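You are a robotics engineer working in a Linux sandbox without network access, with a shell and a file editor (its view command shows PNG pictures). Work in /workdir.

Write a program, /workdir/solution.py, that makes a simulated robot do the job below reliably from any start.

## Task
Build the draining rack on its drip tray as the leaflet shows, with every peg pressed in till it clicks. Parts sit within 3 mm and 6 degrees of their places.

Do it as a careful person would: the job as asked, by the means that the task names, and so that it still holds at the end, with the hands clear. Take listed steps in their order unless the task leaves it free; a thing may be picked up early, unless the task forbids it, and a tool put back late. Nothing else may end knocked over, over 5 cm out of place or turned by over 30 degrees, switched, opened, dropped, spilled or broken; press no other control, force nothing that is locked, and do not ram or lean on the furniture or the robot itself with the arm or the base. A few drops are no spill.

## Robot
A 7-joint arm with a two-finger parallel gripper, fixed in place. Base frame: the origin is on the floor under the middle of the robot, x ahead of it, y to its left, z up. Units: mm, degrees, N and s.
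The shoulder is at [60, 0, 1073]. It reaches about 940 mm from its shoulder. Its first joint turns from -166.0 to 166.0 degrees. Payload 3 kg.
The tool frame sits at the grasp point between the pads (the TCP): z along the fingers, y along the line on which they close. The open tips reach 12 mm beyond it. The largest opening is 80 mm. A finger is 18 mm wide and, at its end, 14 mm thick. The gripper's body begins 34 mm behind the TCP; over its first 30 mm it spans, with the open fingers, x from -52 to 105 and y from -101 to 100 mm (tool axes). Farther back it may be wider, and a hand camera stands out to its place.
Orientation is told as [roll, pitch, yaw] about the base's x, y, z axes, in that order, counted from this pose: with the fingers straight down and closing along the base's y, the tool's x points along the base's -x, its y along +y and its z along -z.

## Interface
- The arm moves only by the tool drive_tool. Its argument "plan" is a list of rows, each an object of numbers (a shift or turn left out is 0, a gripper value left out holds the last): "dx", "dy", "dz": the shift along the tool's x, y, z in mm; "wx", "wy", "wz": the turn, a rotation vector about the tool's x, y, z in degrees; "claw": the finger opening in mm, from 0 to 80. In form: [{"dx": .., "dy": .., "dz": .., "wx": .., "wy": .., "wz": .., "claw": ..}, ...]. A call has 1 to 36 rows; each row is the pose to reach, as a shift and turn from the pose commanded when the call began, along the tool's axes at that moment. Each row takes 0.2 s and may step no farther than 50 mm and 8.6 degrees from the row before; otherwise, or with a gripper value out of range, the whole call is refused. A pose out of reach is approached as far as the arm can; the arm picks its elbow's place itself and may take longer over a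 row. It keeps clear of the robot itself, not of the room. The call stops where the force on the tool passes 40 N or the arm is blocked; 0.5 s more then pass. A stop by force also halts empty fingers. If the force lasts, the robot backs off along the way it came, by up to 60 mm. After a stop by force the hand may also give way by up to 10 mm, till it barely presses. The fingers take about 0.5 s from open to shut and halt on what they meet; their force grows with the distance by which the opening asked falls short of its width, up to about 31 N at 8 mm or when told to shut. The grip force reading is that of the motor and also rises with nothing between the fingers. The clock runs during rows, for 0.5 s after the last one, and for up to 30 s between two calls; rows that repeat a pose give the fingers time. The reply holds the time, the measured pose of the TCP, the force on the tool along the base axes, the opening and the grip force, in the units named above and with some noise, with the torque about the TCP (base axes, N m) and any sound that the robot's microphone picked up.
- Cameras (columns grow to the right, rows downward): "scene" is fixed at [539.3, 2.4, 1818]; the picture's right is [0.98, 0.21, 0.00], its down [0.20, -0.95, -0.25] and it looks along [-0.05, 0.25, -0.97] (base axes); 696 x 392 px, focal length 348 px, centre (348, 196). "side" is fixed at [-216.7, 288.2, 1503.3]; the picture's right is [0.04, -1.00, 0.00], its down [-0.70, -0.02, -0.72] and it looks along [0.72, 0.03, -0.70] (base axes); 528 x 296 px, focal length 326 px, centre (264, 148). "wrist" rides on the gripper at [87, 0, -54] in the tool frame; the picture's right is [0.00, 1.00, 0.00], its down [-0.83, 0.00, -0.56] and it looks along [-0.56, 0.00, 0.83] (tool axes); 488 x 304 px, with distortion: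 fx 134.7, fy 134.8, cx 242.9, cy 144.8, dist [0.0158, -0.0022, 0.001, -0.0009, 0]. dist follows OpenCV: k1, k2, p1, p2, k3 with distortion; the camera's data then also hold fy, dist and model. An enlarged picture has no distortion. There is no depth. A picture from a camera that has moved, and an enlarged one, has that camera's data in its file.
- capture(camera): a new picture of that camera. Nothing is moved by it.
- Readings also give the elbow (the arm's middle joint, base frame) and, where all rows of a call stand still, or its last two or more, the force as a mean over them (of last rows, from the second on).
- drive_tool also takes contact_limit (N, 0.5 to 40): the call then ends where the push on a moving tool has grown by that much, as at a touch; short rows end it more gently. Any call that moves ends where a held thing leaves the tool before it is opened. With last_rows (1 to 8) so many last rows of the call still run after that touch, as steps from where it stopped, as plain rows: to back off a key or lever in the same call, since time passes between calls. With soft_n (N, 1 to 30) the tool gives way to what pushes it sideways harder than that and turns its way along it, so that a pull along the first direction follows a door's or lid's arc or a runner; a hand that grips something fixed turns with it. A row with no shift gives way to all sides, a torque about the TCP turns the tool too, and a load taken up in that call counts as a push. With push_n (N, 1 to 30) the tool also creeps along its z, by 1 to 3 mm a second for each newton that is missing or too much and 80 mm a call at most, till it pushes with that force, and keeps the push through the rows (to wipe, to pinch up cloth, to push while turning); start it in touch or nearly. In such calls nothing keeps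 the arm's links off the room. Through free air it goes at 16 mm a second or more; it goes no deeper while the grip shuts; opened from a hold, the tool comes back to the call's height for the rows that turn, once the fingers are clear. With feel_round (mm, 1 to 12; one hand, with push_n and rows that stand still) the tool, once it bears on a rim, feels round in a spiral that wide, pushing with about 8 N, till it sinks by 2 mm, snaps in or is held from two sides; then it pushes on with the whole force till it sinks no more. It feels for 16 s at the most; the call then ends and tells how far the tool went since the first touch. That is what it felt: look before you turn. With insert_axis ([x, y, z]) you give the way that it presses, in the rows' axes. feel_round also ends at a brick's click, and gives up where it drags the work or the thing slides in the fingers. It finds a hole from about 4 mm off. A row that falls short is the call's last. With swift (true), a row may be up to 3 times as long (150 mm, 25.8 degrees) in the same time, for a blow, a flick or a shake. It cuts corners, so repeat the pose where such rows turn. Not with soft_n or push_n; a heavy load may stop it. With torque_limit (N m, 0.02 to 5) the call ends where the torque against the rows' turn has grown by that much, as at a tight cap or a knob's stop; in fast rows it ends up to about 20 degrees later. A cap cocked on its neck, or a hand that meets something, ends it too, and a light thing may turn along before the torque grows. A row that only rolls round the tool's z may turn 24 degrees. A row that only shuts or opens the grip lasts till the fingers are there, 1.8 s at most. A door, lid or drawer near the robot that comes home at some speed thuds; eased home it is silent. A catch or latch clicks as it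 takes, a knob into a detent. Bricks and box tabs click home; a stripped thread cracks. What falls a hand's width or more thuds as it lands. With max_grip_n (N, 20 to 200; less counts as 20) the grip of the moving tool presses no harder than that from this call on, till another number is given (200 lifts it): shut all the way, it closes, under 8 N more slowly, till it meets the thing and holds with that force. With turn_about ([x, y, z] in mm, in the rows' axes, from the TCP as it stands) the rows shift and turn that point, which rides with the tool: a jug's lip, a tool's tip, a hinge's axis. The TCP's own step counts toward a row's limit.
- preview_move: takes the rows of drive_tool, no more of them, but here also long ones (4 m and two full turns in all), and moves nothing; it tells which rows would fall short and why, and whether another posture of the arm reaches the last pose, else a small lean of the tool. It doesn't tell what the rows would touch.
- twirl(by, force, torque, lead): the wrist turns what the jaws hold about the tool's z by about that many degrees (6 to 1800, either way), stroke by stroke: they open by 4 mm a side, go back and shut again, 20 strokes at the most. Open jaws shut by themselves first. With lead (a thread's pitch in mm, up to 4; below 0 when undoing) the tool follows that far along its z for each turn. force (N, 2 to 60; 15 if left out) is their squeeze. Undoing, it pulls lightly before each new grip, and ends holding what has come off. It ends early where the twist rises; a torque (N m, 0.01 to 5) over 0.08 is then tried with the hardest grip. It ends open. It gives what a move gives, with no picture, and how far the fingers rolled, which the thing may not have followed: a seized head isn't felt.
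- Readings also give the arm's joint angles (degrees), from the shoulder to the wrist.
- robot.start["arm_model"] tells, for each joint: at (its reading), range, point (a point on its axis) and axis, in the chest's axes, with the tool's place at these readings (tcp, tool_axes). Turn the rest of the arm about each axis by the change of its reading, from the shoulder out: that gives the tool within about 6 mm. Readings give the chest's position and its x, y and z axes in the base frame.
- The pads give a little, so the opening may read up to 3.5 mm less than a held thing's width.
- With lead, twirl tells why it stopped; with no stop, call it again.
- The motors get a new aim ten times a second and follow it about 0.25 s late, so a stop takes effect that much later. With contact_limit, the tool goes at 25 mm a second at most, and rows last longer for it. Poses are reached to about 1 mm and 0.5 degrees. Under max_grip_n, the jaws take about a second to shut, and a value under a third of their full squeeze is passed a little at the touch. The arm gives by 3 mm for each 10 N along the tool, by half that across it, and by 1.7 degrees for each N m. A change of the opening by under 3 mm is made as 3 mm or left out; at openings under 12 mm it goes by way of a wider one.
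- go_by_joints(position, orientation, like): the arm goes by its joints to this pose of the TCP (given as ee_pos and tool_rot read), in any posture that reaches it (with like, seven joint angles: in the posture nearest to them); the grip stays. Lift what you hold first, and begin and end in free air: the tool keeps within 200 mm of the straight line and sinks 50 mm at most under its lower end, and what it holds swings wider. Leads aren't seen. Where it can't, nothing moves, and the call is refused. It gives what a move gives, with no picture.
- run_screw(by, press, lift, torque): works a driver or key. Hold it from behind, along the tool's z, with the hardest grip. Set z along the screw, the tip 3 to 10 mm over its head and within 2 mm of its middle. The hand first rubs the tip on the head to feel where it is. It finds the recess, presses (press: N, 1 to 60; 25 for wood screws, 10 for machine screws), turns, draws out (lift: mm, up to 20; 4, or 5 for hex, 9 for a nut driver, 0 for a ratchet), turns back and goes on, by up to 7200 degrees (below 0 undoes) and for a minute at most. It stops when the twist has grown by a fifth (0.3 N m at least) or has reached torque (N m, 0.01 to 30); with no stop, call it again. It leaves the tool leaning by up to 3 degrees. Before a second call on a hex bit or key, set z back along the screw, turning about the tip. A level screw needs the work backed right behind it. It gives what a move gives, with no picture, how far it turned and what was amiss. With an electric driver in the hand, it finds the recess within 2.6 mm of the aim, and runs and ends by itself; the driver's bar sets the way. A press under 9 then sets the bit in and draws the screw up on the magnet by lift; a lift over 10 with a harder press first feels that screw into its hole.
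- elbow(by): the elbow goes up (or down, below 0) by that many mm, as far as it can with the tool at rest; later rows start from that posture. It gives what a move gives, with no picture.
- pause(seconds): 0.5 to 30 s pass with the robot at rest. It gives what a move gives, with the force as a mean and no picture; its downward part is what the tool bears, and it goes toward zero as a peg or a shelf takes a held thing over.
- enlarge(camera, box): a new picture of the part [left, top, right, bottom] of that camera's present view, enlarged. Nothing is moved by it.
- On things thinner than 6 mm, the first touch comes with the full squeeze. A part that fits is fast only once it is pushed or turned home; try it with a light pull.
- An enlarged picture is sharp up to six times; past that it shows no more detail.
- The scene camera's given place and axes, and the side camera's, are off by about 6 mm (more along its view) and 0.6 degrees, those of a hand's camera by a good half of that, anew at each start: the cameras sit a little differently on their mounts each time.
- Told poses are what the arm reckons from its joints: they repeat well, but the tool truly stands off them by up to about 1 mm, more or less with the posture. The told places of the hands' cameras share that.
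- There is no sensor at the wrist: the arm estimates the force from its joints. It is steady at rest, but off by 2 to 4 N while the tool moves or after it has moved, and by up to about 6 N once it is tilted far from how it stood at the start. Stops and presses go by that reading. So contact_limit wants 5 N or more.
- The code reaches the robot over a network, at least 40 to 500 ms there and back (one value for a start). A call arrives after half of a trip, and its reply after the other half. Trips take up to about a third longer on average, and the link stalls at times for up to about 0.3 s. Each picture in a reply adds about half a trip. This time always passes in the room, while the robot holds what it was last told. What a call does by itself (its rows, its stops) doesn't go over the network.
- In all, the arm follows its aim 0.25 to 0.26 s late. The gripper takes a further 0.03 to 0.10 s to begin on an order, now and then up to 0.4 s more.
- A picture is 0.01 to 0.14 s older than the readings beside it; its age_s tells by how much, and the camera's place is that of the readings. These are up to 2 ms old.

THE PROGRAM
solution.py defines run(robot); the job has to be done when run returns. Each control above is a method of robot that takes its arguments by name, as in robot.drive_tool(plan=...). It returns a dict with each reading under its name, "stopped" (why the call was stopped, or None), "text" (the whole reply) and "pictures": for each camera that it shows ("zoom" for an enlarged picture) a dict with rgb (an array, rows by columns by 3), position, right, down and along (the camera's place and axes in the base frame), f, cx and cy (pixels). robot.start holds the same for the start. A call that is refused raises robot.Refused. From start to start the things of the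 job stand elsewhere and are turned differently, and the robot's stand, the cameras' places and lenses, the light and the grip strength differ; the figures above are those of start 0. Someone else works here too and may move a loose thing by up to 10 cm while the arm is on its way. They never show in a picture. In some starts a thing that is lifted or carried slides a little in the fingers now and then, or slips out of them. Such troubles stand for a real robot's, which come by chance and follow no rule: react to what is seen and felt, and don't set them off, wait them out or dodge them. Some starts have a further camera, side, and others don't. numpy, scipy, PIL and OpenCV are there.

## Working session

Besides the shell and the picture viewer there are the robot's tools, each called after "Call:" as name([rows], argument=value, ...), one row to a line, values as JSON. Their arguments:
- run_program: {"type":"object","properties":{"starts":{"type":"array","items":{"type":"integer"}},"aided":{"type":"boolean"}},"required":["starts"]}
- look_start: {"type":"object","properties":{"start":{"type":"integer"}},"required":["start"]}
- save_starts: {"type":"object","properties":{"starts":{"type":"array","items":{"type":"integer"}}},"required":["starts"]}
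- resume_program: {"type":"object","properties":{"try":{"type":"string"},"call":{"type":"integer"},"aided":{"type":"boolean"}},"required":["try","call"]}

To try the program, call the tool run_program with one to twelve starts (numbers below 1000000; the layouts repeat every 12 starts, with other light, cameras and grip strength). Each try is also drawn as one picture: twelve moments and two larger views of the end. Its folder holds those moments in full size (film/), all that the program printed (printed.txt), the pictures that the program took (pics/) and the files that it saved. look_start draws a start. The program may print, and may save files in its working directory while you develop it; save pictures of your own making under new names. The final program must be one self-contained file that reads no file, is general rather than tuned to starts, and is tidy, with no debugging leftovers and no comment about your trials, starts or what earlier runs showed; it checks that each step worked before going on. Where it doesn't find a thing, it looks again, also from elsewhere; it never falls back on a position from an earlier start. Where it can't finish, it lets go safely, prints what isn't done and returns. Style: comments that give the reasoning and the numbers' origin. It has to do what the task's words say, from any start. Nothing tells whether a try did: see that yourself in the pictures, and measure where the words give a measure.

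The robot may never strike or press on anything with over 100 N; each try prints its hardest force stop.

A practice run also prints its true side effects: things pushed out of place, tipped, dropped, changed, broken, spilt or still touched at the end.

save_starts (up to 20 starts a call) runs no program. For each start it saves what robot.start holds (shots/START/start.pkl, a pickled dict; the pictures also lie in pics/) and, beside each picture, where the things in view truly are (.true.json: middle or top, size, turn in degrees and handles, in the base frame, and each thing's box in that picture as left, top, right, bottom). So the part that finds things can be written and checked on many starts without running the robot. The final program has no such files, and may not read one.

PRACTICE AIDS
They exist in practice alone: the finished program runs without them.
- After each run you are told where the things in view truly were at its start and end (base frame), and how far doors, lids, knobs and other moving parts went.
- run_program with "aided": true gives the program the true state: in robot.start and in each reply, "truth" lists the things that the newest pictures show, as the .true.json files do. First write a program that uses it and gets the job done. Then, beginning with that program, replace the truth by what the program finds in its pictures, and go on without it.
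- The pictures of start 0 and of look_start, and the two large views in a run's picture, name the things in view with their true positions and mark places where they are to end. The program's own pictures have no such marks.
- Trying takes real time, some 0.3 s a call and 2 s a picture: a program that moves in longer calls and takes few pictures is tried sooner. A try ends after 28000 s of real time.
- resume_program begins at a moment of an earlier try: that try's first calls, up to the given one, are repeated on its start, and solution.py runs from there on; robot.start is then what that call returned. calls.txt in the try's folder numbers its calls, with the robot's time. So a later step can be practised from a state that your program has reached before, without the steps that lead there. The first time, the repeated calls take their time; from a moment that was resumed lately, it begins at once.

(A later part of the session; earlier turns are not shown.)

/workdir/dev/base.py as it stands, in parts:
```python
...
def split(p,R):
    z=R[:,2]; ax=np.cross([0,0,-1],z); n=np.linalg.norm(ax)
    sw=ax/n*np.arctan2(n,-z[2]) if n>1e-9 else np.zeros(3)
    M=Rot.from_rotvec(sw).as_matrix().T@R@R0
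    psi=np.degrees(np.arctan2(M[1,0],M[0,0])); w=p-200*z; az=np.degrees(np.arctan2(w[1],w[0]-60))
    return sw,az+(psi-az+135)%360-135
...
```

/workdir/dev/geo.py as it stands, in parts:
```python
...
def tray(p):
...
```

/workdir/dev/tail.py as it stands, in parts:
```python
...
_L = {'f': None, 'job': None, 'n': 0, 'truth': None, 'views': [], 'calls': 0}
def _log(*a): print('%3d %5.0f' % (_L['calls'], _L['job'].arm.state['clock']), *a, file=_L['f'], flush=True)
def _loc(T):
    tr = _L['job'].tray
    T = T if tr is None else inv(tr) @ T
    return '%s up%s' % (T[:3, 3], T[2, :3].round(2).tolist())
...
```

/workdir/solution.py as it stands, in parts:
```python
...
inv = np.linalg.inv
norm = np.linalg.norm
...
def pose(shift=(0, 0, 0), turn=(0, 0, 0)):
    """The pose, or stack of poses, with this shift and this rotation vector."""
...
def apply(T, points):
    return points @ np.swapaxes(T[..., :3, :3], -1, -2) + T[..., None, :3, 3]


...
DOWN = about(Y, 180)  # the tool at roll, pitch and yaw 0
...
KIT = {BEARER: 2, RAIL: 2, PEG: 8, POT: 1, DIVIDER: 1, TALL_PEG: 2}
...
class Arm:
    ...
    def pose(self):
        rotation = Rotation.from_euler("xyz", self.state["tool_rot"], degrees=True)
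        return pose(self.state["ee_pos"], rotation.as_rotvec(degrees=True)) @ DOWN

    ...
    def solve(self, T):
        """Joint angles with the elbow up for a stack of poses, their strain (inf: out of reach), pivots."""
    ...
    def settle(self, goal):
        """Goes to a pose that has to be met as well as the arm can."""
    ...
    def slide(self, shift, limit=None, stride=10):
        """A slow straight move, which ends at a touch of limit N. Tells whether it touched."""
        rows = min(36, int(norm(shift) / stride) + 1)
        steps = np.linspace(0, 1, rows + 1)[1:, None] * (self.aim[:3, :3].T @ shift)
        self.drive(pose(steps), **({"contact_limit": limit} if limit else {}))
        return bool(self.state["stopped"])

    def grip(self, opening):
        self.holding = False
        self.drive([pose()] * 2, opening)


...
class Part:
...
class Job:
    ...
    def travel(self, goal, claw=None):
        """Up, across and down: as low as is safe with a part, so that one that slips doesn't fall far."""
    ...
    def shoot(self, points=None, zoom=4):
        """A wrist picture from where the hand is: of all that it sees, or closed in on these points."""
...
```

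```bash
cd /workdir; sed -n 291,530p src/p5_job.py; cat dev/tail.py
```

```text
        tool = target @ inv(in_hand)
        if np.isinf(Planner(self.arm, self.room(part)).rate(raised(tool, 2)[None], np.array([self.arm.width + 6]))[0]):
            raise Trouble("it has slid too far in the fingers")
        return tool

    def line_up(self, target, height):
        """Carries the part to so high above a pose. Gives the tool's pose for having it there."""
        self.arm.slide(25 * Z)  # slowly out of whatever it stands in; the holder is 20 deep
        self.travel(raised(target @ inv(self.load[1]), height + 20))
        self.check_hold()
        tool = self.tool_for(target)
        if norm(turn_of(tool @ inv(self.arm.pose))) > 5:
            self.travel(raised(tool, height + 20))
        self.arm.settle(raised(tool, height))
        return tool

    def let_go(self, opening):
        arm, (part, in_hand) = self.arm, self.load
        if arm.push > 6:  # the arm gives by 0.3 mm for each newton, and would spring down
            arm.slide(0.3 * (arm.push - 3) * Z)
        part.pose, self.load = arm.pose @ in_hand, None
        arm.grip(opening)
        arm.slide(Planner(arm, self.room(part)).run_up(arm.pose, opening))

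    def put_down(self, target):
        """Stands or lays the part on the board, lowering it till it touches."""
        self.line_up(target, 10)
        self.arm.slide(-18 * Z, 6, stride=3)
        self.let_go(min(80, self.arm.width + 24))

    def lower(self, tool, limit, stride=5):
        """Lowers the hand toward this pose till it touches. Tells how far above the pose it stopped."""
        self.arm.slide((tool[2, 3] - 4 - self.arm.aim[2, 3]) * Z, limit, stride)
        return self.arm.pose[2, 3] - tool[2, 3]

    def set_in(self, seat):
        """Lowers a part that fits loosely into its seat, feeling for the way in if it meets an edge."""
        arm, entry = self.arm, self.load[0].kind.entry
        for _ in range(3):
            tool = self.line_up(seat, entry + 7)
            proud = self.lower(tool, 8)
            if proud > 3:
                arm.drive([pose()] * 5, push_n=10, feel_round=6, insert_axis=(-arm.pose[2, :3]).tolist())
                proud = self.lower(tool, 10) if arm.push < 5 else arm.pose[2, 3] - tool[2, 3]
            if proud < 3:
                return self.let_go(min(80, arm.width + Planner.RELEASE))
            arm.slide(max(0, entry - 15 - proud) * Z)
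        raise Trouble("it would not go in")

    def bear_down(self, tool, short):
        """Steps down till the held peg clicks, won't go on, or is so far short of this pose of the tool.

        A peg that hangs on its chamfer pops in at about 10 N, its catch takes 15 N, and at about 23 N it
        slides in the fingers. Steps of 2.5 mm add 8 N at most, and push straighter than push_n does.
        """
        arm, rim, unloaded = self.arm, self.load[0].kind.entry - 6, self.arm.push
        for _ in range(24):
            proud = arm.pose[2, 3] - tool[2, 3]
            if arm.clicked or proud < short or arm.push - unloaded > (15 if proud > rim else 24):
                return
            arm.slide(-2.5 * Z)

    def press_in(self, seat, carrier):
        """Presses the held peg into its hole; with a hand that leans too much, only stands it in there.

        Its chamfer finds the hole from 2 mm off. Feeling round would tilt it in the fingers, so after a
        miss the aim is put right by a picture. carrier is the shape and pose of what has the hole.
        """
        arm, (part, in_hand) = self.arm, self.load
        entry, tool = part.kind.entry, seat @ inv(in_hand)
        offset = part.kind.foot(part.pose) - part.kind.foot(seat)
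        if norm(offset[:2]) < 4 and offset[2] < entry - 3:  # it stands in its hole already, maybe askew
            arm.go(raised(tool, max(offset[2], 5)))
        else:
            tool = self.line_up(seat, entry + 4)
        straight = angle(tool[:3, 2], -Z) < Planner.PRESS_LEAN
        for attempt in range(8):
            self.bear_down(tool, -6 if straight else 7)  # the catch begins 5 mm short of the seat
            if arm.clicked:
                break
            view = self.check_hold()
            held = arm.pose @ self.load[1]
            proud = held[2, 3] - seat[2, 3]
            if proud < 2.5 and part.strayed:
                self.load = part, self.load[1] @ UPSIDE_DOWN
                raise Trouble("it met no catch, so it is upside down")
            if proud < entry - 6:
                break
            held, aim = measure_miss(view, part.kind, held, seat, carrier)
            self.load = part, inv(arm.pose) @ held
            arm.slide((arm.pose[2, 3] + 4 - arm.aim[2, 3]) * Z)
            # Where pictures don't help, ever wider random tries do.
            tool = self.tool_for(pose(self.rng.normal(0, 0.3 * attempt, 3) * (1, 1, 0)) @ aim)
            arm.settle(raised(tool, entry + 4))
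        else:
            raise Trouble("its hole was not found")
        self.let_go(arm.width + Planner.RELEASE)
        if straight and not arm.clicked:
            raise Trouble("it did not click")

    def is_seated(self, part, seat):
        """Whether the part is seen, from any of three sides, within the task's 3 mm and 6 degrees of its seat."""
        shape = DIVIDER_TOP if part.kind is DIVIDER else part.kind.shape
        for yaw in (0, 60, -60):
            views = self.look(part, seat, yaw)
            # Pictures tell height least well: it counts as seated unless a freer fit is clearly better.
            T, match = fit_pose(views, shape, seat, np.diag((1.5, 1.5, 0.1, 0.4, 0.4, 1)), (2.5, 1.5, 1))
            high, high_match = fit_pose(views, shape, raised(seat, 3), np.diag((1.5, 1.5, 3, 2, 2, 1)))
            if high_match.support > match.support + 0.08:
                T, match = high, high_match
            if is_there(views, shape, T, match):
                part.pose = T
                if norm((T - seat)[:3, 3]) < 3 and angle(T[:3, 2], Z) < 5:
                    return True
        return False

    def free_hand(self):
        """After trouble: puts a held part down on the nearest free spot, or else right where it is."""
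        if self.load and self.arm.holding:
            part, in_hand = self.load
            part.pose = self.arm.pose @ in_hand
            try:
                self.put_down(Planner(self.arm, self.room(part)).parking(part, in_hand, self.arm.width))
            except Trouble:
                if self.arm.holding:
                    self.arm.slide((self.tray[2, 3] + TABLE_Z - self.arm.pose[2, 3]) * Z, 6, stride=2)
                    self.let_go(min(80, self.arm.width + 24))
        if self.load:  # it fell, somewhere under the hand
            part, in_hand = self.load
            T = self.arm.pose @ in_hand
            part.pose, self.load = raised(T, -self.room(part).lift(T, part.kind.shape.skin(8))), None

    def make_way(self, part, seat):
        """Puts aside a loose part that keeps the hand from this one."""
        loose = [other for other in self.others(part) if other.seat is None]
        for other in sorted(loose, key=lambda other: norm((other.pose - part.pose)[:3, 3]))[:4]:
            rest = [third for third in self.others(part) if third is not other]
            if Planner(self.arm, HeightMap(self.tray, rest)).plan(part, seat) is None:
                continue
            self.locate(other)
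            planner = Planner(self.arm, self.room(other))
            stops, costs = planner.stopovers(other.kind, self.tray[:3, 3], avoid=part.pose[:3, 3])
            plan = planner.plan(other, stops[costs.argmin()]) if len(stops) else None
            if plan:
                self.take(other, plan)
                return self.put_down(plan.target)
        raise Trouble("there is no way to take it")

    def fit(self, part, seat, carrier):
        """Brings one part into its seat, by way of other poses if need be, and makes sure that it is there."""
        failures = 0
        for _ in range(24):
            try:
                self.locate(part)
                self.notice_changes(part)
                plan = Planner(self.arm, self.room(part)).plan(part, seat, self.rng if failures > 1 else None)
                if plan is None:
                    self.make_way(part, seat)
                    continue
                self.take(part, plan)
                if not plan.final:
                    self.put_down(plan.target)
                    continue
                self.arm.clicked = False
                if part.kind.clicks:
                    self.press_in(plan.target, carrier)
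                    if not self.arm.clicked:
                        continue
                    part.pose = plan.target
                else:
                    self.set_in(plan.target)
                    if not self.is_seated(part, plan.target):
                        raise Trouble("it is not seen in its place")
                part.seat = plan.target
                return
            except Trouble as trouble:
                print(f"{part.kind.name}: {trouble}")
                self.free_hand()
                failures += 1
                if failures == 8:
                    break
        raise Trouble(f"a {part.kind.name} could not be fitted")

    def place(self, kind, seat, carrier=None):
        """Fits the next part of a kind: upright ones first, which leaves room to turn the others over."""
        loose = [part for part in self.parts if part.kind is kind and part.seat is None]
        part = min(loose, key=lambda part: part.pose[2, 2] < 0.9)
        self.fit(part, seat, carrier)
        return part

    def build(self):
        """The leaflet's steps. Each seat is reckoned from the measured pose of what carries it."""
        self.find_tray()
        self.find_parts()
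        tray = self.tray

        def level(part):
            return pose(part.pose[:3, 3], turn_of(part.pose)[2] * Z)

        for u in (SEAT_U, -SEAT_U):
            self.place(BEARER, tray @ pose((u, 0, 13), 90 * Z))
        rails = [self.place(RAIL, tray @ pose((0, v, 25))) for v in (NOTCH_V, -NOTCH_V)]
        for rail in rails:
            for u in HOLES:
                self.place(PEG, level(rail) @ pose((u, 0, 38)), (RAIL.shape, level(rail)))
        pot = self.place(POT, tray @ pose((*RING, 45)))
        self.place(DIVIDER, pose((*pot.pose[:2, 3], tray[2, 3] + 58), turn_of(tray)))
        for socket in SOCKETS:
            self.place(TALL_PEG, tray @ pose((*socket, 65)), (FITTINGS, tray))
        self.inspect()

    def inspect(self):
        """A last look at the parts that nothing but their weight holds in place."""
        for part in self.parts:
            if not part.kind.clicks and not self.is_seated(part, part.seat):
                part.seat = None

    def withdraw(self):
        self.free_hand()
        if self.tray is not None:
            self.hover(self.tray[:3, 3], 300, ahead=-150)

    def report(self):
        seated = [part.kind for part in self.parts if part.seat is not None]
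        left = [f"{count - seated.count(kind)} x {kind.name}" for kind, count in KIT.items()
                if seated.count(kind) < count]
        return "Not in place: " + ", ".join(left) if left else "The rack is built, and every peg has clicked."


def run(robot):
    job = Job(robot)
    for stage in (job.build, job.withdraw):
        try:
            stage()
        except (Trouble, robot.Refused) as trouble:
            print(f"Stopped: {trouble}")
    print(job.report())


# ======== development tail: logs what the program does (not part of the final program) ========
import pickle as _pk, time as _tm, traceback as _tb, functools as _ft
np.set_printoptions(precision=1, suppress=True, linewidth=200)
_DROP = {'bearer': .25, 'rail': .25, 'plate peg': .35, 'tall peg': .5, 'pot': .6, 'divider': .6}
_L = {'f': None, 'job': None, 'n': 0, 'truth': None, 'views': [], 'calls': 0}
def _log(*a): print('%3d %5.0f' % (_L['calls'], _L['job'].arm.state['clock']), *a, file=_L['f'], flush=True)
def _loc(T):
    tr = _L['job'].tray
    T = T if tr is None else inv(tr) @ T
    return '%s up%s' % (T[:3, 3], T[2, :3].round(2).tolist())
_NAMES = {'bearer': 'short bearer', 'rail': 'peg rail', 'plate peg': 'plate peg', 'tall peg': 'tall glass peg', 'pot': 'cutlery pot', 'divider': 'cutlery divider'}
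def _err(kind, T):
    c = [t for t in _L['truth'] or [] if t['name'] == _NAMES[kind.name]]
    if not c: return ''
    t = min(c, key=lambda t: norm(T[:3, 3] - t['centre']))
    return 'ERR%s tilt %.0f/%.0f' % (T[:3, 3] - t['centre'], angle(T[:3, 2], Z), t['tilt'])
def _draw(views, shape, T, tag):
    ims = []
    for v in views:
        im = v.rgb.astype(np.uint8).copy(); Tc = inv(v.pose) @ T
        for q in v.project(apply(Tc, outline(v, shape, Tc)[0])): im[int(q[1] + .5), int(q[0] + .5)] = (255, 0, 255)
        ims.append(im)
    _L['n'] += 1; name = 'v%03d_%s' % (_L['n'], tag.replace(' ', ''))
    cv2.imwrite(name + '.jpg', np.hstack(ims)[..., ::-1], [1, 92]); return name
class _Robot:
    def __init__(s, r): s._r = r; s.start = r.start; s.Refused = r.Refused
    def __getattr__(s, k):
        f = getattr(s._r, k)
        def g(**kw):
            j = _L['job']; drop = False
            if _DROP and k == 'drive_tool' and j:
                if not (j.arm.holding and j.load): _L['when'] = None
                else:
                    part = j.load[0]; rg = _L.setdefault('rng', np.random.default_rng(int(s.start['pictures']['scene']['rgb'].sum())))
                    if _L.get('when') is None:
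                        _L['when'] = int(rg.integers(2, 16)) if rg.random() < _DROP[part.kind.name] and not getattr(part, 'dropped', 0) else 10 ** 6
                    if _L['when'] < len(kw['plan']):
                        drop = part.dropped = True; n = _L['when']
                        kw = dict(plan=kw['plan'][:n] + [dict(x, claw=min(80, j.arm.width + 14)) for x in kw['plan'][n:n + 2]])
                    _L['when'] -= len(kw['plan'])
            r = f(**kw); _L['calls'] += 1
            if drop:
                f(plan=[dict(dz=0)] * 2); r = dict(f(plan=[dict(claw=0)] * 3), stopped='dropped'); _L['calls'] += 2; _log('DROP', part.kind.name, r['width'])
            if r.get('truth') is not None: _L['truth'] = r['truth']
            _L.setdefault('joints', []).append(r.get('joint angles'))
            if k == 'enlarge': _L['views'].append((_L['calls'], r['pictures']['zoom'], _L['job'].arm.pose, _L['job'].arm.width))
            if k == 'drive_tool':
                x = [l[:110] for l in r['text'].split('\n') if l.split(':')[0] not in ('clock','ee_pos','tool_rot','wrist_force','moment','width','grasp_force','joint angles','elbow','chest position','chest axes',"joints allow a turn about the tool's z of",'truth','mean force','stops so far')]
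                x = ['TOUCH' if 'changed by as much' in l else l for l in x]
                if x or abs(r['wrist_force'][2]) > 6: _log('      ', [o for o in kw if o != 'plan'], 'z', r['ee_pos'][2], 'F', r['wrist_force'], 'w', r['width'], x)
            return r
        return g
def _wrap(owner, name, after):
    f = owner[name] if isinstance(owner, dict) else getattr(owner, name)
    @_ft.wraps(f)
    def g(*a, **k):
        r = f(*a, **k); after(r, *a); return r
    if isinstance(owner, dict): owner[name] = g
    else: setattr(owner, name, g)
def _there(r, views, shape, T, m):
    kind = [k for k in (BEARER, RAIL, PEG, TALL_PEG, POT, DIVIDER) if k.shape is shape or k is DIVIDER][0]
    _log('  see', kind.name, r, _loc(T), 's%.2f d%.2f n%d c%.2f' % (m.support, m.detail, m.length, contrast(views, shape, T, T[None], 1.5)[0]), _err(kind, T), _draw(views, shape, T, kind.name))
_wrap(globals(), 'is_there', _there)
_wrap(globals(), 'match_tray', lambda r, *a: _log('match %.2f' % r[0], r[1][:3, 3], turn_of(r[1])))
_wrap(globals(), 'calibrate', lambda r, v, *a: _log('calib', r[0][:3, 3], '%.2f s%.2f' % (turn_of(r[0])[2], r[1].support), v[0].camera.mount[:3, 3], turn_of(v[0].camera.mount), v[0].camera.white))
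_wrap(globals(), 'candidates', lambda r, v, kind, *a: _log('cands', kind.name, [('%.2f' % s, (inv(_L['job'].tray) @ T)[:3, 3].round().astype(int).tolist()) for T, s in r[:4]]))
_wrap(Planner, 'plan', lambda r, s, part, *a: _log('PLAN none') if r is None else _log('PLAN', part.kind.name, 'lean %.0f>%.0f' % (angle(r.pick[:3, 2], -Z), angle((r.target @ inv(r.in_hand))[:3, 2], -Z)), 'grip', inv(r.in_hand)[:3, 3], 'open', r.opening, 'FINAL' if r.final else 'VIA', _loc(r.target)))
_last = {}
_L['rec'] = []
_wrap(Job, 'shoot', lambda r, *a: setattr(r, 'call', _L['calls']))
def _rec(what):
    def f(r, views, kind, *a):
        _L['rec'].append(dict(what=what, calls=[v.call for v in views], kind=kind.name, guess=a[0] if what == 'measure' else None,
            parts=[(p.kind.name, p.pose) for p in _L['job'].parts], truth=[t for t in _L['truth'] or [] if t['name'] == _NAMES[kind.name]]))
    return f
_wrap(globals(), 'measure', _rec('measure')); _wrap(globals(), 'candidates', _rec('candidates'))
_fp = fit_pose
def fit_pose(views, shape, *a, **k):
    r = _fp(views, shape, *a, **k); _last['views'] = views; _last.setdefault('s', []).append('%.2f' % r[1].support); return r
_wrap(globals(), 'measure_hold', lambda r, *a: _last.update(m=r[1]))
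_ch = Job.check_hold
def _check_hold(s):
    before = s.load[1]; _last['s'] = []; v = _ch(s); m = _last['m']; part, now = s.load; T = s.arm.pose @ now
    _L['rec'].append(dict(what='hold', calls=[v.call], kind=part.kind.name, guess=s.arm.pose @ before, truth=[t for t in _L['truth'] or [] if t['name'] == _NAMES[part.kind.name]]))
    _log('  hold', 'd', (now - before)[:3, 3], turn_of(now @ inv(before)), 's%.2f d%.2f fits%d' % (m.support, m.detail, len(_last['s']) - 9), 'n', m.length, 'w', s.arm.width, _err(part.kind, T), 'EXP' + _err(part.kind, s.arm.pose @ before)[3:], _draw(_last['views'], part.kind.shape, T, 'hold')); return v
Job.check_hold = _check_hold
_wrap(globals(), 'measure_miss', lambda r, v, kind, held, seat, c: _log('  MISS foot-hole', (r[0] @ (0, 0, kind.shape.lowest(UPRIGHT), 1) - r[1] @ (0, 0, kind.shape.lowest(UPRIGHT), 1))[:3], 'tilt %.1f' % angle(r[0][:3, 2], Z), 'seat d', (r[1] - seat)[:3, 3], _err(kind, r[0]), _draw([v], kind.shape, r[0], 'miss')))
def _crisp(r, v, T):
    _L['rec'].append(dict(what='end', calls=[v.call], guess=T)); _log('  END? %.2f' % r, _draw([v], PEG.shape, T, 'end'))
_wrap(globals(), 'crispness', _crisp)
_ti = Trouble.__init__
def _trouble(s, *a):
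    _ti(s, *a); _log('TROUBLE', a, _loc(_L['job'].arm.pose), _L['job'].arm.state['joint angles'], _last.get('s', [])[-1:])
Trouble.__init__ = _trouble
_ji = Job.__init__
def _job_init(s, r): _ji(s, r); _L['job'] = s
Job.__init__ = _job_init
_run = run
def run(robot):
    _L['f'] = open('log.txt', 'w'); t = _tm.time()
    try: _run(_Robot(robot))
    except Exception: _log(_tb.format_exc()); raise
    finally:
        j = _L['job']; _log('END real %.0f s, cpu %.0f s' % (_tm.time() - t, _tm.process_time()))
        _pk.dump(dict(joints=_L['joints'], rec=_L['rec'], views=_L['views'], tray=j.tray, mount=j.camera.mount, white=j.camera.white, parts=[(p.kind.name, p.pose) for p in j.parts]), open('dump.pkl', 'wb'))
```

```bash
cd /workdir; ls runs | tail -8; for r in runs/018_start*; do echo == $r; grep -A14 -E "DROP (plate|tall)|slipped" $r/log.txt | grep -E "DROP (plate|tall)|see (plate|tall).* True|PLAN none" | cut -c1-130 | uniq -w 30 | head -14; done; tail -12 runs/018_start3602/log.txt | cut -c1-170; cat dev/lib.py
```

```text
016_start2409
017_start2409
018_start3600
018_start3602
018_start3604
018_start3607
018_start3609
018_start3610
== runs/018_start3600
285   390 DROP plate peg 0.0
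298   407   see plate peg True [138.4 -31.7  40. ] up[0.0, 0.0, -1.0] s0.95 d0.94 n268 c0.69 ERR[ 0.4  0.8 -0.5] tilt 180/0 v030_p
330   440   see plate peg True [280.6 -70.4  32.9] up[-0.0, 0.0, 1.0] s0.84 d0.80 n268 c0.62 ERR[ 0.3  0.7 -0.6] tilt 0/0 v032_pla
342   450 DROP plate peg 0.0
347   458   see plate peg True [280.4 -70.   32.9] up[-0.0, -0.0, 1.0] s0.83 d0.79 n240 c0.59 ERR[ 0.4  0.1 -0.6] tilt 0/0 v033_pl
378   492   see plate peg True [330.6 -70.4  32.9] up[-0.0, 0.0, 1.0] s0.84 d0.81 n267 c0.64 ERR[-0.5  0.3 -0.6] tilt 0/0 v035_pla
424   538 DROP plate peg 0.0
486   614   see plate peg True [-588.   167.1  -16. ] up[-0.97, 0.26, -0.0] s0.64 d0.56 n495 c0.41 ERR[-281.9  460.   -79.5] tilt 
494   621 PLAN none
== runs/018_start3602
169   304 DROP plate peg 0.0
182   328   see plate peg True [ 54.  -13.4  40. ] up[0.0, 0.0, 1.0] s0.89 d0.84 n240 c0.56 ERR[ 1.2 -1.  -1.4] tilt 0/0 v021_plat
213   373   see plate peg True [ 330.  -124.6   33. ] up[0.0, 0.0, 1.0] s0.83 d0.81 n259 c0.62 ERR[-0.  -1.  -1.4] tilt 0/0 v023_p
260   440 DROP plate peg 0.0
273   465   see plate peg True [37.1 91.   5.9] up[-1.0, -0.0, -0.0] s0.77 d0.78 n286 c0.58 ERR[ 1.3 -0.4 -1.5] tilt 90/90 v027_pl
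281   476 PLAN none
286   490   see plate peg True [37.  91.2  5.9] up[-1.0, -0.0, 0.0] s0.86 d0.87 n288 c0.59 ERR[ 1.4 -0.2 -1.5] tilt 90/90 v030_pla
287   490 PLAN none
== runs/018_start3604
215   351   see plate peg True [ 279.6 -125.1   33. ] up[0.0, 0.0, 1.0] s0.83 d0.79 n263 c0.63 ERR[-0.4 -0.4 -1.1] tilt 0/0 v023_p
227   363 DROP plate peg 0.0
232   372   see plate peg True [ 280.3 -124.7   32.9] up[0.0, 0.0, 1.0] s0.83 d0.81 n237 c0.64 ERR[ 0.4 -0.6 -1.1] tilt 0/0 v024_p
262   410   see plate peg True [ 329.9 -124.5   32.9] up[0.0, 0.0, 1.0] s0.82 d0.77 n267 c0.66 ERR[ 0.5  0.5 -1.1] tilt 0/0 v026_p
275   424 DROP plate peg 0.0
288   442   see plate peg True [160.8   6.1  15.7] up[-0.95, -0.18, -0.26] s0.93 d0.90 n302 c0.76 ERR[-0.3 -0.6 -1.4] tilt 105/75 
326   508   see plate peg True [-20.5  42.   67.4] up[0.02, 0.0, 1.0] s0.95 d0.95 n229 c0.55 ERR[ 1.2 -0.8 -1.7] tilt 1/1 v033_pla
401   603   see plate peg True [294.4 -55.1  14.8] up[-1.0, -0.02, -0.0] s0.99 d0.98 n315 c0.85 ERR[ 0.6 -0.4 -1.2] tilt 90/90 v03
409   613 PLAN none
414   624   see plate peg True [294.3 -55.   14.5] up[-1.0, 0.0, 0.0] s0.99 d0.99 n315 c0.86 ERR[ 0.6 -0.2 -1.6] tilt 90/90 v041_p
415   624 PLAN none
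== runs/018_start3607
== runs/018_start3609
183   270 DROP plate peg 0.0
196   288   see plate peg True [17.5  4.  40. ] up[-0.0, 0.0, -1.0] s0.89 d0.85 n264 c0.44 ERR[-0.2 -0.4 -0.3] tilt 180/0 v022_pla
227   323   see plate peg True [ 330.2 -124.9   33. ] up[-0.0, -0.0, 1.0] s0.80 d0.75 n257 c0.61 ERR[-0.6  0.2 -0.3] tilt 0/0 v024
367   484 DROP plate peg 0.0
380   501   see plate peg True [273.2 -20.9  49.3] up[-0.0, 0.0, -1.0] s0.92 d0.90 n260 c0.69 ERR[-0.3 -1.   0.1] tilt 180/0 v034_
411   536   see plate peg True [280.2  40.2  32.9] up[0.0, 0.0, 1.0] s0.84 d0.80 n258 c0.60 ERR[-1.  -0.9 -0.3] tilt 0/0 v036_plat
550   705   see tall peg True [280.   95.2  58. ] up[0.0, 0.0, 1.0] s0.90 d0.88 n327 c0.71 ERR[-0.3  0.2 -0.3] tilt 0/0 v048_tallp
562   716 DROP tall peg 0.0
566   723   see tall peg True [280.   94.8  58. ] up[-0.0, 0.0, 1.0] s0.87 d0.85 n287 c0.69 ERR[-1.5 -0.2 -0.3] tilt 0/0 v049_tall
599   758   see tall peg True [329.9  94.8  58. ] up[0.0, 0.0, 1.0] s0.86 d0.83 n309 c0.69 ERR[-1.4 -0.5 -0.2] tilt 0/0 v051_tallp
617   776 DROP tall peg 16.1
620   780 DROP tall peg 16.1
623   783 DROP tall peg 16.1
== runs/018_start3610
307   532 PLAN none
307   532 PLAN none
307   532 TROUBLE ('there is no way to take it',) [ 30.5  36.2 165.1] up[-0.0, 0.0, -1.0] [24.4, 40.1, 23.0, 86.5, -17.3, 56.9, 9.8] ['0.82']
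311   543   see plate peg True [36.9 91.1  5.9] up[-1.0, 0.0, -0.0] s0.79 d0.81 n287 c0.59 ERR[ 1.2 -0.2 -1.6] tilt 90/90 v035_platepeg
312   543 PLAN none
312   543 PLAN none
312   543 PLAN none
312   543 PLAN none
312   543 PLAN none
312   543 TROUBLE ('there is no way to take it',) [ 43.2 125.2 165.7] up[-0.0, 0.0, -1.0] [33.7, 64.4, 19.9, 41.7, -18.2, 76.1, 4.8] ['0.75']
312   543 TROUBLE ('a plate peg could not be fitted',) [ 43.2 125.2 165.7] up[-0.0, 0.0, -1.0] [33.7, 64.4, 19.9, 41.7, -18.2, 76.1, 4.8] ['0.75']
313   553 END real 334 s, cpu 96 s
# loads the sections as one module for offline tests
import types,glob,sys,pickle,json,time
import numpy as np
S=types.ModuleType('sol'); sys.modules['sol']=S
exec(compile(''.join(open(f).read() for f in sorted(glob.glob('/workdir/src/p[0-9]_*.py'))),'sol','exec'),S.__dict__)
globals().update({k:v for k,v in S.__dict__.items() if not k.startswith('__')})
np.set_printoptions(precision=2,suppress=True,linewidth=170)
ORG={0:(534.7,336.1),1:(463.7,477.1),2:(534.7,477.1),3:(534.7,477.1),4:(569.7,371.1),9:(569.7,371.1),5:(428.7,371.1),6:(534.7,407.1),7:(463.7,407.1),8:(569.7,442.1),10:(499.7,301.1),11:(499.7,301.1)}
def true_tray(n): return pose((*ORG[n%12],752),-45*Z)
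KIND={'short bearer':BEARER,'peg rail':RAIL,'plate peg':PEG,'tall glass peg':TALL_PEG,'cutlery pot':POT,'cutlery divider':DIVIDER}
def true_pose(t):
    T=pose(t['centre'],t['yaw']*Z); n=t['name']
    if t['tilt']==90: T=T@about(X,-90)
    elif t['tilt']==95: T=pose(t['centre'],-10*Z)@about(Y,95.5)@about(Z,45)
    elif t['tilt']==18: T=T@about(X,18)
    elif t['tilt']==11: T=T@about(Y,11)
    return T
def truths(n):
    th={}
    for f in glob.glob(f'/workdir/shots/{n%12}/pics/*.true.json'):
        for t in json.load(open(f))['things']: th[(t['name'],tuple(t['centre']))]=t
    return [t for t in th.values() if t['name'] in KIND]
class FakeRobot:
    def __init__(s,n): s.start=pickle.load(open(f'/workdir/shots/{n}/start.pkl','rb'))
def load8(n):
    sh=pickle.load(open(f'/workdir/runs/008_start{n}/shots.pkl','rb'))[0]; cam=Camera(); V={}
    for s in sh:
        V.setdefault(s['tag'],[]).append(View(s,cam if s['cam']=='wrist' else Camera(),frame(s['ee'][1].T,s['ee'][0]),s['width']))
    return V,cam
def draw(items,name='/workdir/dev/a.png',cols=3,w=480):
    ims=[]
    for view,things,*txt in items:
        k=w/view.size[0]; im=cv2.resize(view.rgb.astype(np.uint8),(w,int(w*.625)),interpolation=cv2.INTER_CUBIC); ky=int(w*.625)/view.size[1]
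        for shape,T in things:
            Tc=inv(view.pose)@T; p,_,_=outline(view,shape,Tc)
            for q in view.project(apply(Tc,p)): cv2.circle(im,(int((q[0]+.5)*k),int((q[1]+.5)*ky)),0,(255,0,255),1)
        if txt: cv2.putText(im,str(txt[0]),(4,14),0,.45,(255,0,0),1)
        ims.append(im)
    while len(ims)%cols: ims.append(np.zeros_like(ims[0]))
    cv2.imwrite(name,np.vstack([np.hstack(ims[i:i+cols]) for i in range(0,len(ims),cols)])[...,::-1])
def xyzr(T): return np.r_[T[:3,3],turn_of(T)]
def load_run(path):
    D=pickle.load(open(f'/workdir/runs/{path}/dump.pkl','rb')); cam=Camera(); cam.mount,cam.white=D['mount'],D['white']
    return {c:View(p,cam,T,w) for c,p,T,w in D['views']},D
def pegs(tray): return [Part(PEG,tray@pose((u,v,33))) for v in HOLDER_PLATE_V for u in HOLDER_U]+[Part(TALL_PEG,tray@pose((u,95,58))) for u in HOLDER_U]
def show(ims,cols=3,w=480,name='/workdir/dev/a.png'):
    out=[]
    for im in ims:
        if im.ndim==2: im=np.repeat(im[...,None]*255,3,2)
        out.append(cv2.resize(im.astype(np.uint8),(w,int(w*.625)),interpolation=cv2.INTER_AREA))
    while len(out)%cols: out.append(np.zeros_like(out[0]))
    cv2.imwrite(name,np.vstack([np.hstack(out[i:i+cols]) for i in range(0,len(out),cols)])[...,::-1])
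```

```bash
cd /workdir; ls dev runs/017_start2409 | head -70 | tr '\n' ' '; echo; sed -n 276,284p runs/018_start3602/calls.txt | cut -c1-150; grep -n -B12 -A8 "feel_round" runs/018_start3607/log.txt | cut -c1-190 | head -50
```

```text
dev: a.png b.png base.py build.sh cal.pkl cal12.pkl col.py colours.pkl ed.py exp1.py f0.png f0.txt f5.png f6.png g2.py g3.py g4.py g5.py g6.py geo.py holds.py kin_test.py lib.py m0.png m1.png mont.py montage.py o1.txt o2.txt odd.py p10.pkl p10b.pkl p10c.pkl pick.py rect.py solution_016_dev.py t1.py t2.py t3.py t4.py t5.py t6.py t7.pkl t7.py t_cal.py t_find.py t_hold.py t_like.py t_plan.py tail.py truths.py  runs/017_start2409: calls.txt film film.png log.txt printed.txt solution.py 
276 469.9 s enlarge
277 471.6 s drive_tool
278 474.8 s drive_tool
279 476.3 s drive_tool
280 476.9 s enlarge
281 477.7 s enlarge
282 485.0 s drive_tool
283 486.9 s drive_tool
284 487.4 s enlarge
13- 50    82   see bearer True [   1.4 -158.7    6. ] up[-0.0, -0.0, 1.0] s0.95 d0.91 n1554 c0.77 ERR[ 1.7  0.4 -1.2] tilt 0/0 v005_bearer
14- 50    82 cands bearer [('0.71', [-234, -76, 3]), ('0.71', [-234, -77, 3]), ('0.70', [-234, -76, 3]), ('0.69', [-234, -77, 6])]
15- 54    94   see bearer True [-233.9  -76.5    6. ] up[0.0, -0.0, 1.0] s0.78 d0.74 n1096 c0.76 ERR[ 1.   0.2 -1.2] tilt 0/0 v006_bearer
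16- 58    99   see bearer True [   1.2 -158.7    6. ] up[-0.0, 0.0, 1.0] s0.94 d0.89 n1539 c0.78 ERR[ 1.6  0.5 -1.2] tilt 0/0 v007_bearer
17- 59    99 PLAN bearer lean 0>0 grip [-0.  0.  3.] open 44 FINAL [92. -0. 13.] up[0.0, 0.0, 1.0]
18- 70   115   hold d [-0.1 -0.4 -0.2] [-0.  -0.3  0. ] s0.86 d0.80 fits1 n 419 w 19.8 ERR[ 0.4 -0.7 -1.8] tilt 0/0 EXP[ 0.1 -0.5 -2. ] tilt 0/0 v008_hold
19- 72   117        ['contact_limit'] z 766.3 F [-1.6, -0.4, 3.8] w 19.8 ['TOUCH']
20- 79   125   see bearer True [92.4  0.5 13. ] up[-0.0, -0.0, 1.0] s0.84 d0.80 n1012 c0.63 ERR[ 0.8 -0.8 -1.2] tilt 0/0 v009_bearer
21- 83   128   see bearer True [-234.2  -76.8    6. ] up[-0.0, 0.0, 1.0] s0.82 d0.76 n1069 c0.76 ERR[ 0.6  0.2 -1.2] tilt 0/0 v010_bearer
22- 84   128 PLAN bearer lean 0>0 grip [-0.  0.  8.] open 44 FINAL [-92.   0.  13.] up[0.0, 0.0, 1.0]
23- 94   140   hold d [ 0.3 -0.5 -0.7] [-0.1  0.8  0.2] s0.90 d0.88 fits1 n 422 w 19.8 ERR[ 0.3 -0.1 -1. ] tilt 1/0 EXP[ 0.2  0.5 -1.7] tilt 0/0 v011_hold
24- 96   141        ['contact_limit'] z 775.4 F [-1.4, 1.3, 0.7] w 19.8 ['TOUCH']
25: 97   143        ['push_n', 'feel_round', 'insert_axis'] z 770.8 F [3.0, -3.6, 10.4] w 19.8 ['the tool went since the first touch: [-5.1, -3.9, -1.2]']
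26- 98   160        [] z 770.8 F [4.4, -2.0, 6.3] w 19.5 []
27-105   168   see bearer True [-92.1  -0.8  13. ] up[0.0, 0.0, 1.0] s0.69 d0.58 n1019 c0.55 ERR[ 4.7  4.  -1.2] tilt 0/0 v012_bearer
28-109   171   see rail True [-285.2  -39.5    6.1] up[0.0, -0.0, 1.0] s0.95 d0.97 n1367 c0.84 ERR[ 1.1 -0.4 -1.1] tilt 0/0 v013_rail
29-110   171 PLAN rail lean 0>0 grip [ 0. -0.  3.] open 44 FINAL [-0.  42.5 25. ] up[0.0, 0.0, 1.0]
30-121   186   hold d [ 1.  -0.7  0.2] [-0.  -0.1  0.1] s0.99 d0.95 fits1 n 403 w 19.8 ERR[-0.1 -0.  -1.5] tilt 0/0 EXP[-1.3  0.2 -1.3] tilt 0/0 v014_hold
31-123   187        ['contact_limit'] z 785.9 F [-0.3, 2.3, 3.1] w 19.8 ['TOUCH']
32:124   189        ['push_n', 'feel_round', 'insert_axis'] z 778.8 F [-1.2, 1.3, 1.9] w 19.8 ['the tool went since the first touch: [-3.4, -3.6, -7.0]', 'stopped in row 5: it sank and bears
33-125   197        ['contact_limit'] z 778.8 F [-1.5, 1.1, 2.2] w 19.8 ['TOUCH']
34-132   206   see rail False [-0.2 41.6 25. ] up[0.0, -0.0, 1.0] s0.32 d0.40 n1821 c0.24 ERR[ 3.6  2.8 -1.2] tilt 0/0 v015_rail
35-136   210   see rail False [-0.  42.2 25. ] up[0.0, -0.0, 1.0] s0.34 d0.40 n1318 c0.25 ERR[ 4.1  3.1 -1.2] tilt 0/0 v016_rail
36-140   216   see rail False [-0.4 42.3 25. ] up[0.0, 0.0, 1.0] s0.29 d0.38 n1321 c0.23 ERR[ 3.9  3.4 -1.2] tilt 0/0 v017_rail
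37-140   216 TROUBLE ('it is not seen in its place',) [ -5.4  97.8 201.9] up[-0.0, -0.0, -1.0] [28.8, 29.6, 19.6, 96.7, -11.6, 55.8, 67.3] ['0.35']
38-144   220   see rail True [-0.3 37.6 24.9] up[0.0, 0.01, 1.0] s0.94 d0.95 n1812 c0.77 ERR[ 0.6  0.  -1.3] tilt 0/0 v018_rail
39-145   220 PLAN rail lean 0>0 grip [ 0. -0.  3.] open 44 FINAL [-0.  42.5 25. ] up[0.0, 0.0, 1.0]
40-156   232   hold d [-0.4 -0.9  0.2] [-0.1  0.3 -0. ] s0.99 d0.99 fits1 n 401 w 19.8 ERR[ 0.9  0.2 -1.4] tilt 0/0 EXP[ 0.5 -0.6 -1.3] tilt 0/0 v019_hold
41-158   234        ['contact_limit'] z 785.8 F [0.0, 0.4, 3.8] w 19.8 ['TOUCH']
42:159   235        ['push_n', 'feel_round', 'insert_axis'] z 778.4 F [-0.5, -0.4, 0.6] w 19.8 ['the tool went since the first touch: [-3.0, -3.3, -7.0]', 'stopped in row 5: it sank and bear
43-160   243        ['contact_limit'] z 778.3 F [-2.0, -2.0, 6.5] w 19.8 []
44-168   253   see rail False [-0.7 41.8 25. ] up[0.0, -0.0, 1.0] s0.31 d0.38 n1820 c0.24 ERR[ 3.4  2.3 -1.2] tilt 0/0 v020_rail
45-172   257   see rail False [-1.  39.3 31.8] up[-0.01, -0.02, 1.0] s0.56 d0.54 n1386 c0.40 ERR[1.4 0.7 5.6] tilt 1/0 v021_rail
46-176   262   see rail False [-0.6 40.5 25. ] up[-0.0, -0.0, 1.0] s0.41 d0.51 n1321 c0.40 ERR[ 2.5  1.3 -1.2] tilt 0/0 v022_rail
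47-176   262 TROUBLE ('it is not seen in its place',) [ -5.   97.2 201.1] up[-0.0, -0.0, -1.0] [23.0, 30.8, 26.4, 96.6, -15.9, 56.4, 70.1] ['0.39']
48-180   266   see rail True [-0.3 38.2 24.9] up[0.0, 0.0, 1.0] s0.95 d0.95 n1824 c0.79 ERR[ 1.1 -0.5 -1.3] tilt 0/0 v023_rail
49-181   266 PLAN rail lean 0>0 grip [ 0. -0.  3.] open 44 FINAL [-0.  42.5 25. ] up[0.0, 0.0, 1.0]
50-192   279   hold d [-0.2 -0.4  0.3] [-0.  -0.   0.1] s0.99 d0.99 fits1 n 402 w 19.8 ERR[ 0.9 -0.4 -2. ] tilt 0/1 EXP[ 0.7 -0.9 -1.7] tilt 0/1 v024_hold
51-194   280        ['contact_limit'] z 785.5 F [-2.9, 0.8, 4.4] w 19.8 ['TOUCH']
52:195   282        ['push_n', 'feel_round', 'insert_axis'] z 784.7 F [-1.1, -1.5, 3.9] w 19.8 ['the tool went since the first touch: [-2.3, 1.1, -0.6]', 'stopped in row 5: it sank and bears
53-196   290        ['contact_limit'] z 784.7 F [-2.3, -1.5, 3.7] w 19.8 ['TOUCH']
54-200   294   hold d [-0.1 -0.2 -0.3] [-0.  -0.3 -0. ] s0.99 d0.97 fits1 n 400 w 19.8 ERR[ 1.2  0.3 -1.6] tilt 1/0 EXP[ 1.1  0.2 -2. ] tilt 0/0 v025_hold
55-202   295        ['contact_limit'] z 785.3 F [-1.6, 2.1, 3.1] w 19.8 ['TOUCH']
56:203   297        ['push_n', 'feel_round', 'insert_axis'] z 778.0 F [-0.6, 0.5, 1.4] w 19.8 ['the tool went since the first touch: [-2.8, -3.0, -7.0]', 'stopped in row 5: it sank and bears
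57-204   305        ['contact_limit'] z 777.9 F [-1.7, -1.7, 7.4] w 19.8 []
58-212   316   see rail False [-0.5 41.2 25. ] up[-0.0, -0.0, 1.0] s0.32 d0.42 n1839 c0.42 ERR[ 3.1  1.7 -1.2] tilt 0/0 v026_rail
59-216   319   see rail True [-0.4 38.6 25.4] up[0.0, 0.0, 1.0] s0.97 d0.96 n1327 c0.77 ERR[ 1.3 -0.1 -0.8] tilt 0/0 v027_rail
60-220   325   see rail False [-0.7 40.5 25. ] up[0.0, -0.0, 1.0] s0.38 d0.47 n1336 c0.38 ERR[ 2.4  1.4 -1.2] tilt 0/0 v028_rail
61-220   325 TROUBLE ('it is not seen in its place',) [ -4.6  97.2 200.3] up[0.0, 0.0, -1.0] [17.4, 32.5, 33.1, 96.6, -20.3, 57.1, 72.5] ['0.32']
62-224   329   see rail True [-0.7 38.4 24.9] up[-0.0, 0.01, 1.0] s0.94 d0.95 n1817 c0.79 ERR[ 1.  -0.1 -1.3] tilt 0/0 v029_rail
```

```bash
cd /workdir; tail -25 runs/017_start2409/solution.py | cut -c1-220; cat runs/017_start2409/printed.txt | head -5 | cut -c1-300; python3 -c "
import pickle;D=pickle.load(open('runs/018_start3602/dump.pkl','rb'));print(D.keys());print([(n,(T[:3,3]).round().tolist()) for n,T in D['parts']])"
```

```text
from scipy.spatial.transform import Rotation as R
np.set_printoptions(precision=1, suppress=True, linewidth=200)
def run(robot):
    f=open('log.txt','w')
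    st=[robot.start]; cmd=np.zeros(3)
    p0=np.array(robot.start['ee_pos'])
    def go(t,n=1,**k):
        d=np.array(t,float)-cmd
        r=robot.drive_tool(plan=[dict(dx=d[0]*(i+1)/n,dy=d[1]*(i+1)/n,dz=d[2]*(i+1)/n) for i in range(n)],**k); cmd[:]=t; st[0]=r
        return r
    Rt=R.from_euler('xyz',robot.start['tool_rot'],degrees=True).as_matrix()@np.diag([-1,1,-1])
    print('start',p0,robot.start['tool_rot'],file=f)
    def loc(r): return (np.array(r['ee_pos'])-p0)@Rt, np.array(r['wrist_force'])@Rt, np.array(r['moment'])@Rt
    def peg(r):
        c=[t for t in r.get('truth') or [] if t['name']=='plate peg']
        if not c: return ''
        t=min(c,key=lambda t:np.linalg.norm(np.array(t['centre'])-r['ee_pos'])); return t['centre'],t['tilt']
    for ox,oy in [(0,0),(0,1),(0,-1),(0,2),(0,-2),(0,3),(0,-3),(0,0),(1,0),(-1,0),(2,0),(-2,0),(3,0),(-3,0),(0,0)]:
        go((ox,oy,0),2); r=go((ox,oy,3),2); F0=loc(r)[1]
        print('== off',ox,oy,'F0',F0,file=f)
        for z in np.arange(5,13.1,1.5):
            r=go((ox,oy,z)); p,F,M=loc(r)
            print('   z',z,'p',p,'dF',F-F0,'M',(M*1000).round(),peg(r),file=f,flush=True)
            if -(F-F0)[2]>16 or p[2]>10: break
        go((ox,oy,0),3)
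dict_keys(['joints', 'rec', 'views', 'tray', 'mount', 'white', 'parts'])
[('plate peg', [521.0, 551.0, 814.0]), ('plate peg', [550.0, 521.0, 814.0]), ('plate peg', [625.0, 515.0, 756.0]), ('plate peg', [718.0, 193.0, 784.0]), ('plate peg', [721.0, 268.0, 784.0]), ('plate peg', [757.0, 232.0, 784.0]), ('plate peg', [760.0, 306.0, 784.0]), ('plate peg', [796.0, 271.0, 784.0]), ('tall peg', [799.0, 345.0, 809.0]), ('tall peg', [835.0, 310.0, 809.0]), ('pot', [938.0, 230.0, 789.0]), ('divider', [798.0, 64.0, 798.0]), ('rail', [565.0, 506.0, 776.0]), ('rail', [504.0, 447.0, 776.0]), ('bearer', [599.0, 411.0, 764.0]), ('bearer', [470.0, 542.0, 764.0])]
```

```bash
cd /workdir; cat > dev/res.py <<'E'
# res.py RUN EXPFILE : solution.py that restores the job's state from RUN's dump and runs experiment(job) (for resume_program)
import sys,pickle,glob,re,numpy as np
D=pickle.load(open(f'/workdir/runs/{sys.argv[1]}/dump.pkl','rb'))
n=int(sys.argv[1].split('start')[1])%12
st=pickle.load(open(f'/workdir/shots/{n}/start.pkl','rb'))
L=lambda a:np.asarray(a).round(6).tolist()
model={k:L(v) if not isinstance(v,str) else v for k,v in st['arm_model'].items()}
src=''.join(open(f).read() for f in sorted(glob.glob('/workdir/src/p[0-9]_*.py')))+open('/workdir/dev/tail.py').read()
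src+=f'''
_DROP={{}}
_STATE=dict(model={model!r},tray={L(D['tray'])},mount={L(D['mount'])},white={L(D['white'])},parts={[(k,L(T)) for k,T in D['parts']]!r})
{open(sys.argv[2]).read()}
def _resumed(robot):
    robot.start=dict(robot._r.capture(camera='wrist'),arm_model=robot.start.get('arm_model') or _STATE['model'])
    job=Job(robot); job.tray=np.array(_STATE['tray']); job.camera.mount=np.array(_STATE['mount']); job.camera.white=np.array(_STATE['white'])
    kinds={{k.name:k for k in KIT}}; job.parts=[Part(kinds[k],np.array(T)) for k,T in _STATE['parts']]
    experiment(job)
_run=_resumed
'''
open('/workdir/solution.py','w').write(src); compile(src,'s','exec')
E
cat > dev/e1.py <<'E'
def tp(job,peg):
    job.shoot(); c=[t for t in _L['truth'] if t['name']=='plate peg']; t=min(c,key=lambda t:norm(peg.pose[:3,3]-t['centre']))
    return apply(inv(job.tray),np.array([t['centre']]))[0],t['tilt'],t['yaw']
def experiment(job):
    arm=job.arm; peg=job.parts[2]; tray=job.tray; p=(inv(tray)@peg.pose)[:3,3]
    def tool(u,v,z):
        c=np.array([tray@pose((u,v,z+12),yaw*Z)@DOWN for yaw in (0,180)]); return c[np.argmin(arm.solve(c)[1])]
    # shallow pinch
    job.travel(tool(p[0],p[1],45),24); arm.settle(tool(p[0],p[1],25))
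    arm.slide(-20*Z,5,stride=2); _log('touch',_loc(arm.pose),tp(job,peg))
    arm.slide(-1*Z); _log('down',_loc(arm.pose),arm.state['wrist_force'])
    arm.grip(0); _log('grip',arm.width,arm.state['wrist_force'],tp(job,peg))
    arm.slide(8*Z); _log('lift',arm.width,tp(job,peg))
    arm.slide(-8*Z); arm.grip(24); arm.slide(25*Z); arm.grip(0); p=tp(job,peg)[0]; _log('released',p)
    # roll
    arm.settle(tool(p[0],p[1]+9,20)); arm.slide(-14*Z,5,stride=2); _log('touch',_loc(arm.pose),arm.state['wrist_force'],tp(job,peg))
    arm.slide(-1.5*Z); _log('press',_loc(arm.pose),arm.state['wrist_force'])
    for k in range(4):
        arm.slide(-9*tray[:3,1],stride=4); _log('roll',_loc(arm.pose),arm.state['wrist_force'],tp(job,peg))
    arm.slide(25*Z); _log('up',tp(job,peg)); job.robot.pause(seconds=3); _log('later',tp(job,peg))
E
python3 dev/res.py 018_start3602 dev/e1.py
```

```text
Traceback (most recent call last):
  File "/workdir/dev/res.py", line 7, in <module>
    model={k:L(v) if not isinstance(v,str) else v for k,v in st['arm_model'].items()}
             ~^^^
  File "/workdir/dev/res.py", line 6, in <lambda>
    L=lambda a:np.asarray(a).round(6).tolist()
               ~~~~~~~~~~~~~~~~~~~^^^
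numpy._core._exceptions._UFuncOutputCastingError: Cannot cast ufunc 'multiply' output from dtype('float64') to dtype('bool') with casting rule 'same_kind'
```

Call:
resume_program(try="018_start3602", call=281, aided=true)

```text
start 3602: the program crashed; ended at 478 s after 0 calls; force stops 0; side effects: none; picture: runs/019_start3602/film.png
truly, at the start (base frame, mm): short bearer middle [396.0, 566.0, 758.0], turned 45.0 degrees; short bearer middle [357.0, 605.0, 758.0], turned 45.0 degrees; peg rail middle [332.0, 658.0, 758.0], turned 45.0 degrees; peg rail middle [233.0, 692.0, 758.0], turned -113.0 degrees; cutlery pot middle [938.0, 231.0, 790.0], turned 151.0 degrees; cutlery divider middle [797.0, 64.0, 799.0], turned -60.0 degrees; plate peg middle [643.0, 191.0, 785.0], turned -45.0 degrees; plate peg middle [682.0, 230.0, 785.0], turned -45.0 degrees; plate peg middle [721.0, 269.0, 785.0], turned -45.0 degrees; plate peg middle [760.0, 308.0, 785.0], turned -45.0 degrees; plate peg middle [679.0, 156.0, 785.0], turned -45.0 degrees; plate peg middle [718.0, 194.0, 785.0], turned -45.0 degrees; plate peg middle [757.0, 233.0, 785.0], turned -45.0 degrees; plate peg middle [796.0, 272.0, 785.0], turned -45.0 degrees; tall glass peg middle [799.0, 346.0, 810.0], turned -45.0 degrees; tall glass peg middle [834.0, 311.0, 810.0], turned -45.0 degrees
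truly, at the end (base frame, mm): short bearer middle [469.0, 543.0, 765.0], turned 45.0 degrees; short bearer middle [599.0, 412.0, 765.0], turned 45.0 degrees; peg rail middle [565.0, 507.0, 777.0], turned 135.0 degrees; peg rail middle [504.0, 448.0, 777.0], turned -45.0 degrees; cutlery pot middle [938.0, 231.0, 790.0], turned 151.0 degrees; cutlery divider middle [797.0, 64.0, 799.0], turned -60.0 degrees; plate peg middle [520.0, 551.0, 815.0], turned -12.0 degrees; plate peg middle [624.0, 515.0, 758.0], turned -135.0 degrees; plate peg middle [721.0, 269.0, 785.0], turned -45.0 degrees; plate peg middle [760.0, 308.0, 785.0], turned -45.0 degrees; plate peg middle [550.0, 522.0, 815.0], turned 31.0 degrees; plate peg middle [718.0, 194.0, 785.0], turned -45.0 degrees; plate peg middle [757.0, 233.0, 785.0], turned -45.0 degrees; plate peg middle [796.0, 272.0, 785.0], turned -45.0 degrees; tall glass peg middle [799.0, 346.0, 810.0], turned -45.0 degrees; tall glass peg middle [834.0, 311.0, 810.0], turned -45.0 degrees
Traceback (most recent call last):
  File "solution.py", line 1788, in run
    try: _run(_Robot(robot))
         ~~~~^^^^^^^^^^^^^^^
  File "solution.py", line 1679, in run
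    job = Job(robot)
  File "solution.py", line 1783, in _job_init
    def _job_init(s, r): _ji(s, r); _L['job'] = s
                         ~~~^^^^^^
  File "solution.py", line 1181, in __init__
    self.lens = robot.start["pictures"]["wrist"]
                ~~~~~~~~~~~~~~~~~~~~~~~^^^^^^^^^
KeyError: 'wrist'

During handling of the above exception, another exception occurred:

Traceback (most recent call last):
  File "solution.py", line 1789, in run
    except Exception: _log(_tb.format_exc()); raise
                      ~~~~^^^^^^^^^^^^^^^^^^
  File "solution.py", line 1693, in _log
    def _log(*a): print('%3d %5.0f' % (_L['calls'], _L['job'].arm.state['clock']), *a, file=_L['f'], flush=True)
                                                    ^^^^^^^^^^^^^
AttributeError: 'NoneType' object has no attribute 'arm'

During handling of the above exception, another exception occurred:

Traceback (most recent call last):
  File "solution.py", line 1791, in run
    j = _L['job']; _log('END real %.0f s, cpu %.0f s' % (_tm.time() - t, _tm.process_time()))
                   ~~~~^^^^^^^^^^^^^^^^^^^^^^^^^^^^^^^^^^^^^^^^^^^^^^^^^^^^^^^^^^^^^^^^^^^^^^
  File "solution.py", line 1693, in _log
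    def _log(*a): print('%3d %5.0f' % (_L['calls'], _L['job'].arm.state['clock']), *a, file=_L['f'], flush=True)
                                                    ^^^^^^^^^^^^^
AttributeError: 'NoneType' object has no attribute 'arm'
```

```bash
cd /workdir; python3 - <<'E'
s=open('dev/res.py').read()
s=s.replace("model={k:L(v) if not isinstance(v,str) else v for k,v in st['arm_model'].items()}\n","").replace("model={model!r},","").replace("robot.start.get('arm_model') or _STATE['model']","robot.start['arm_model']")
open('dev/res.py','w').write(s)
E
python3 dev/res.py 018_start3602 dev/e1.py && echo ok
```

```text
ok
```

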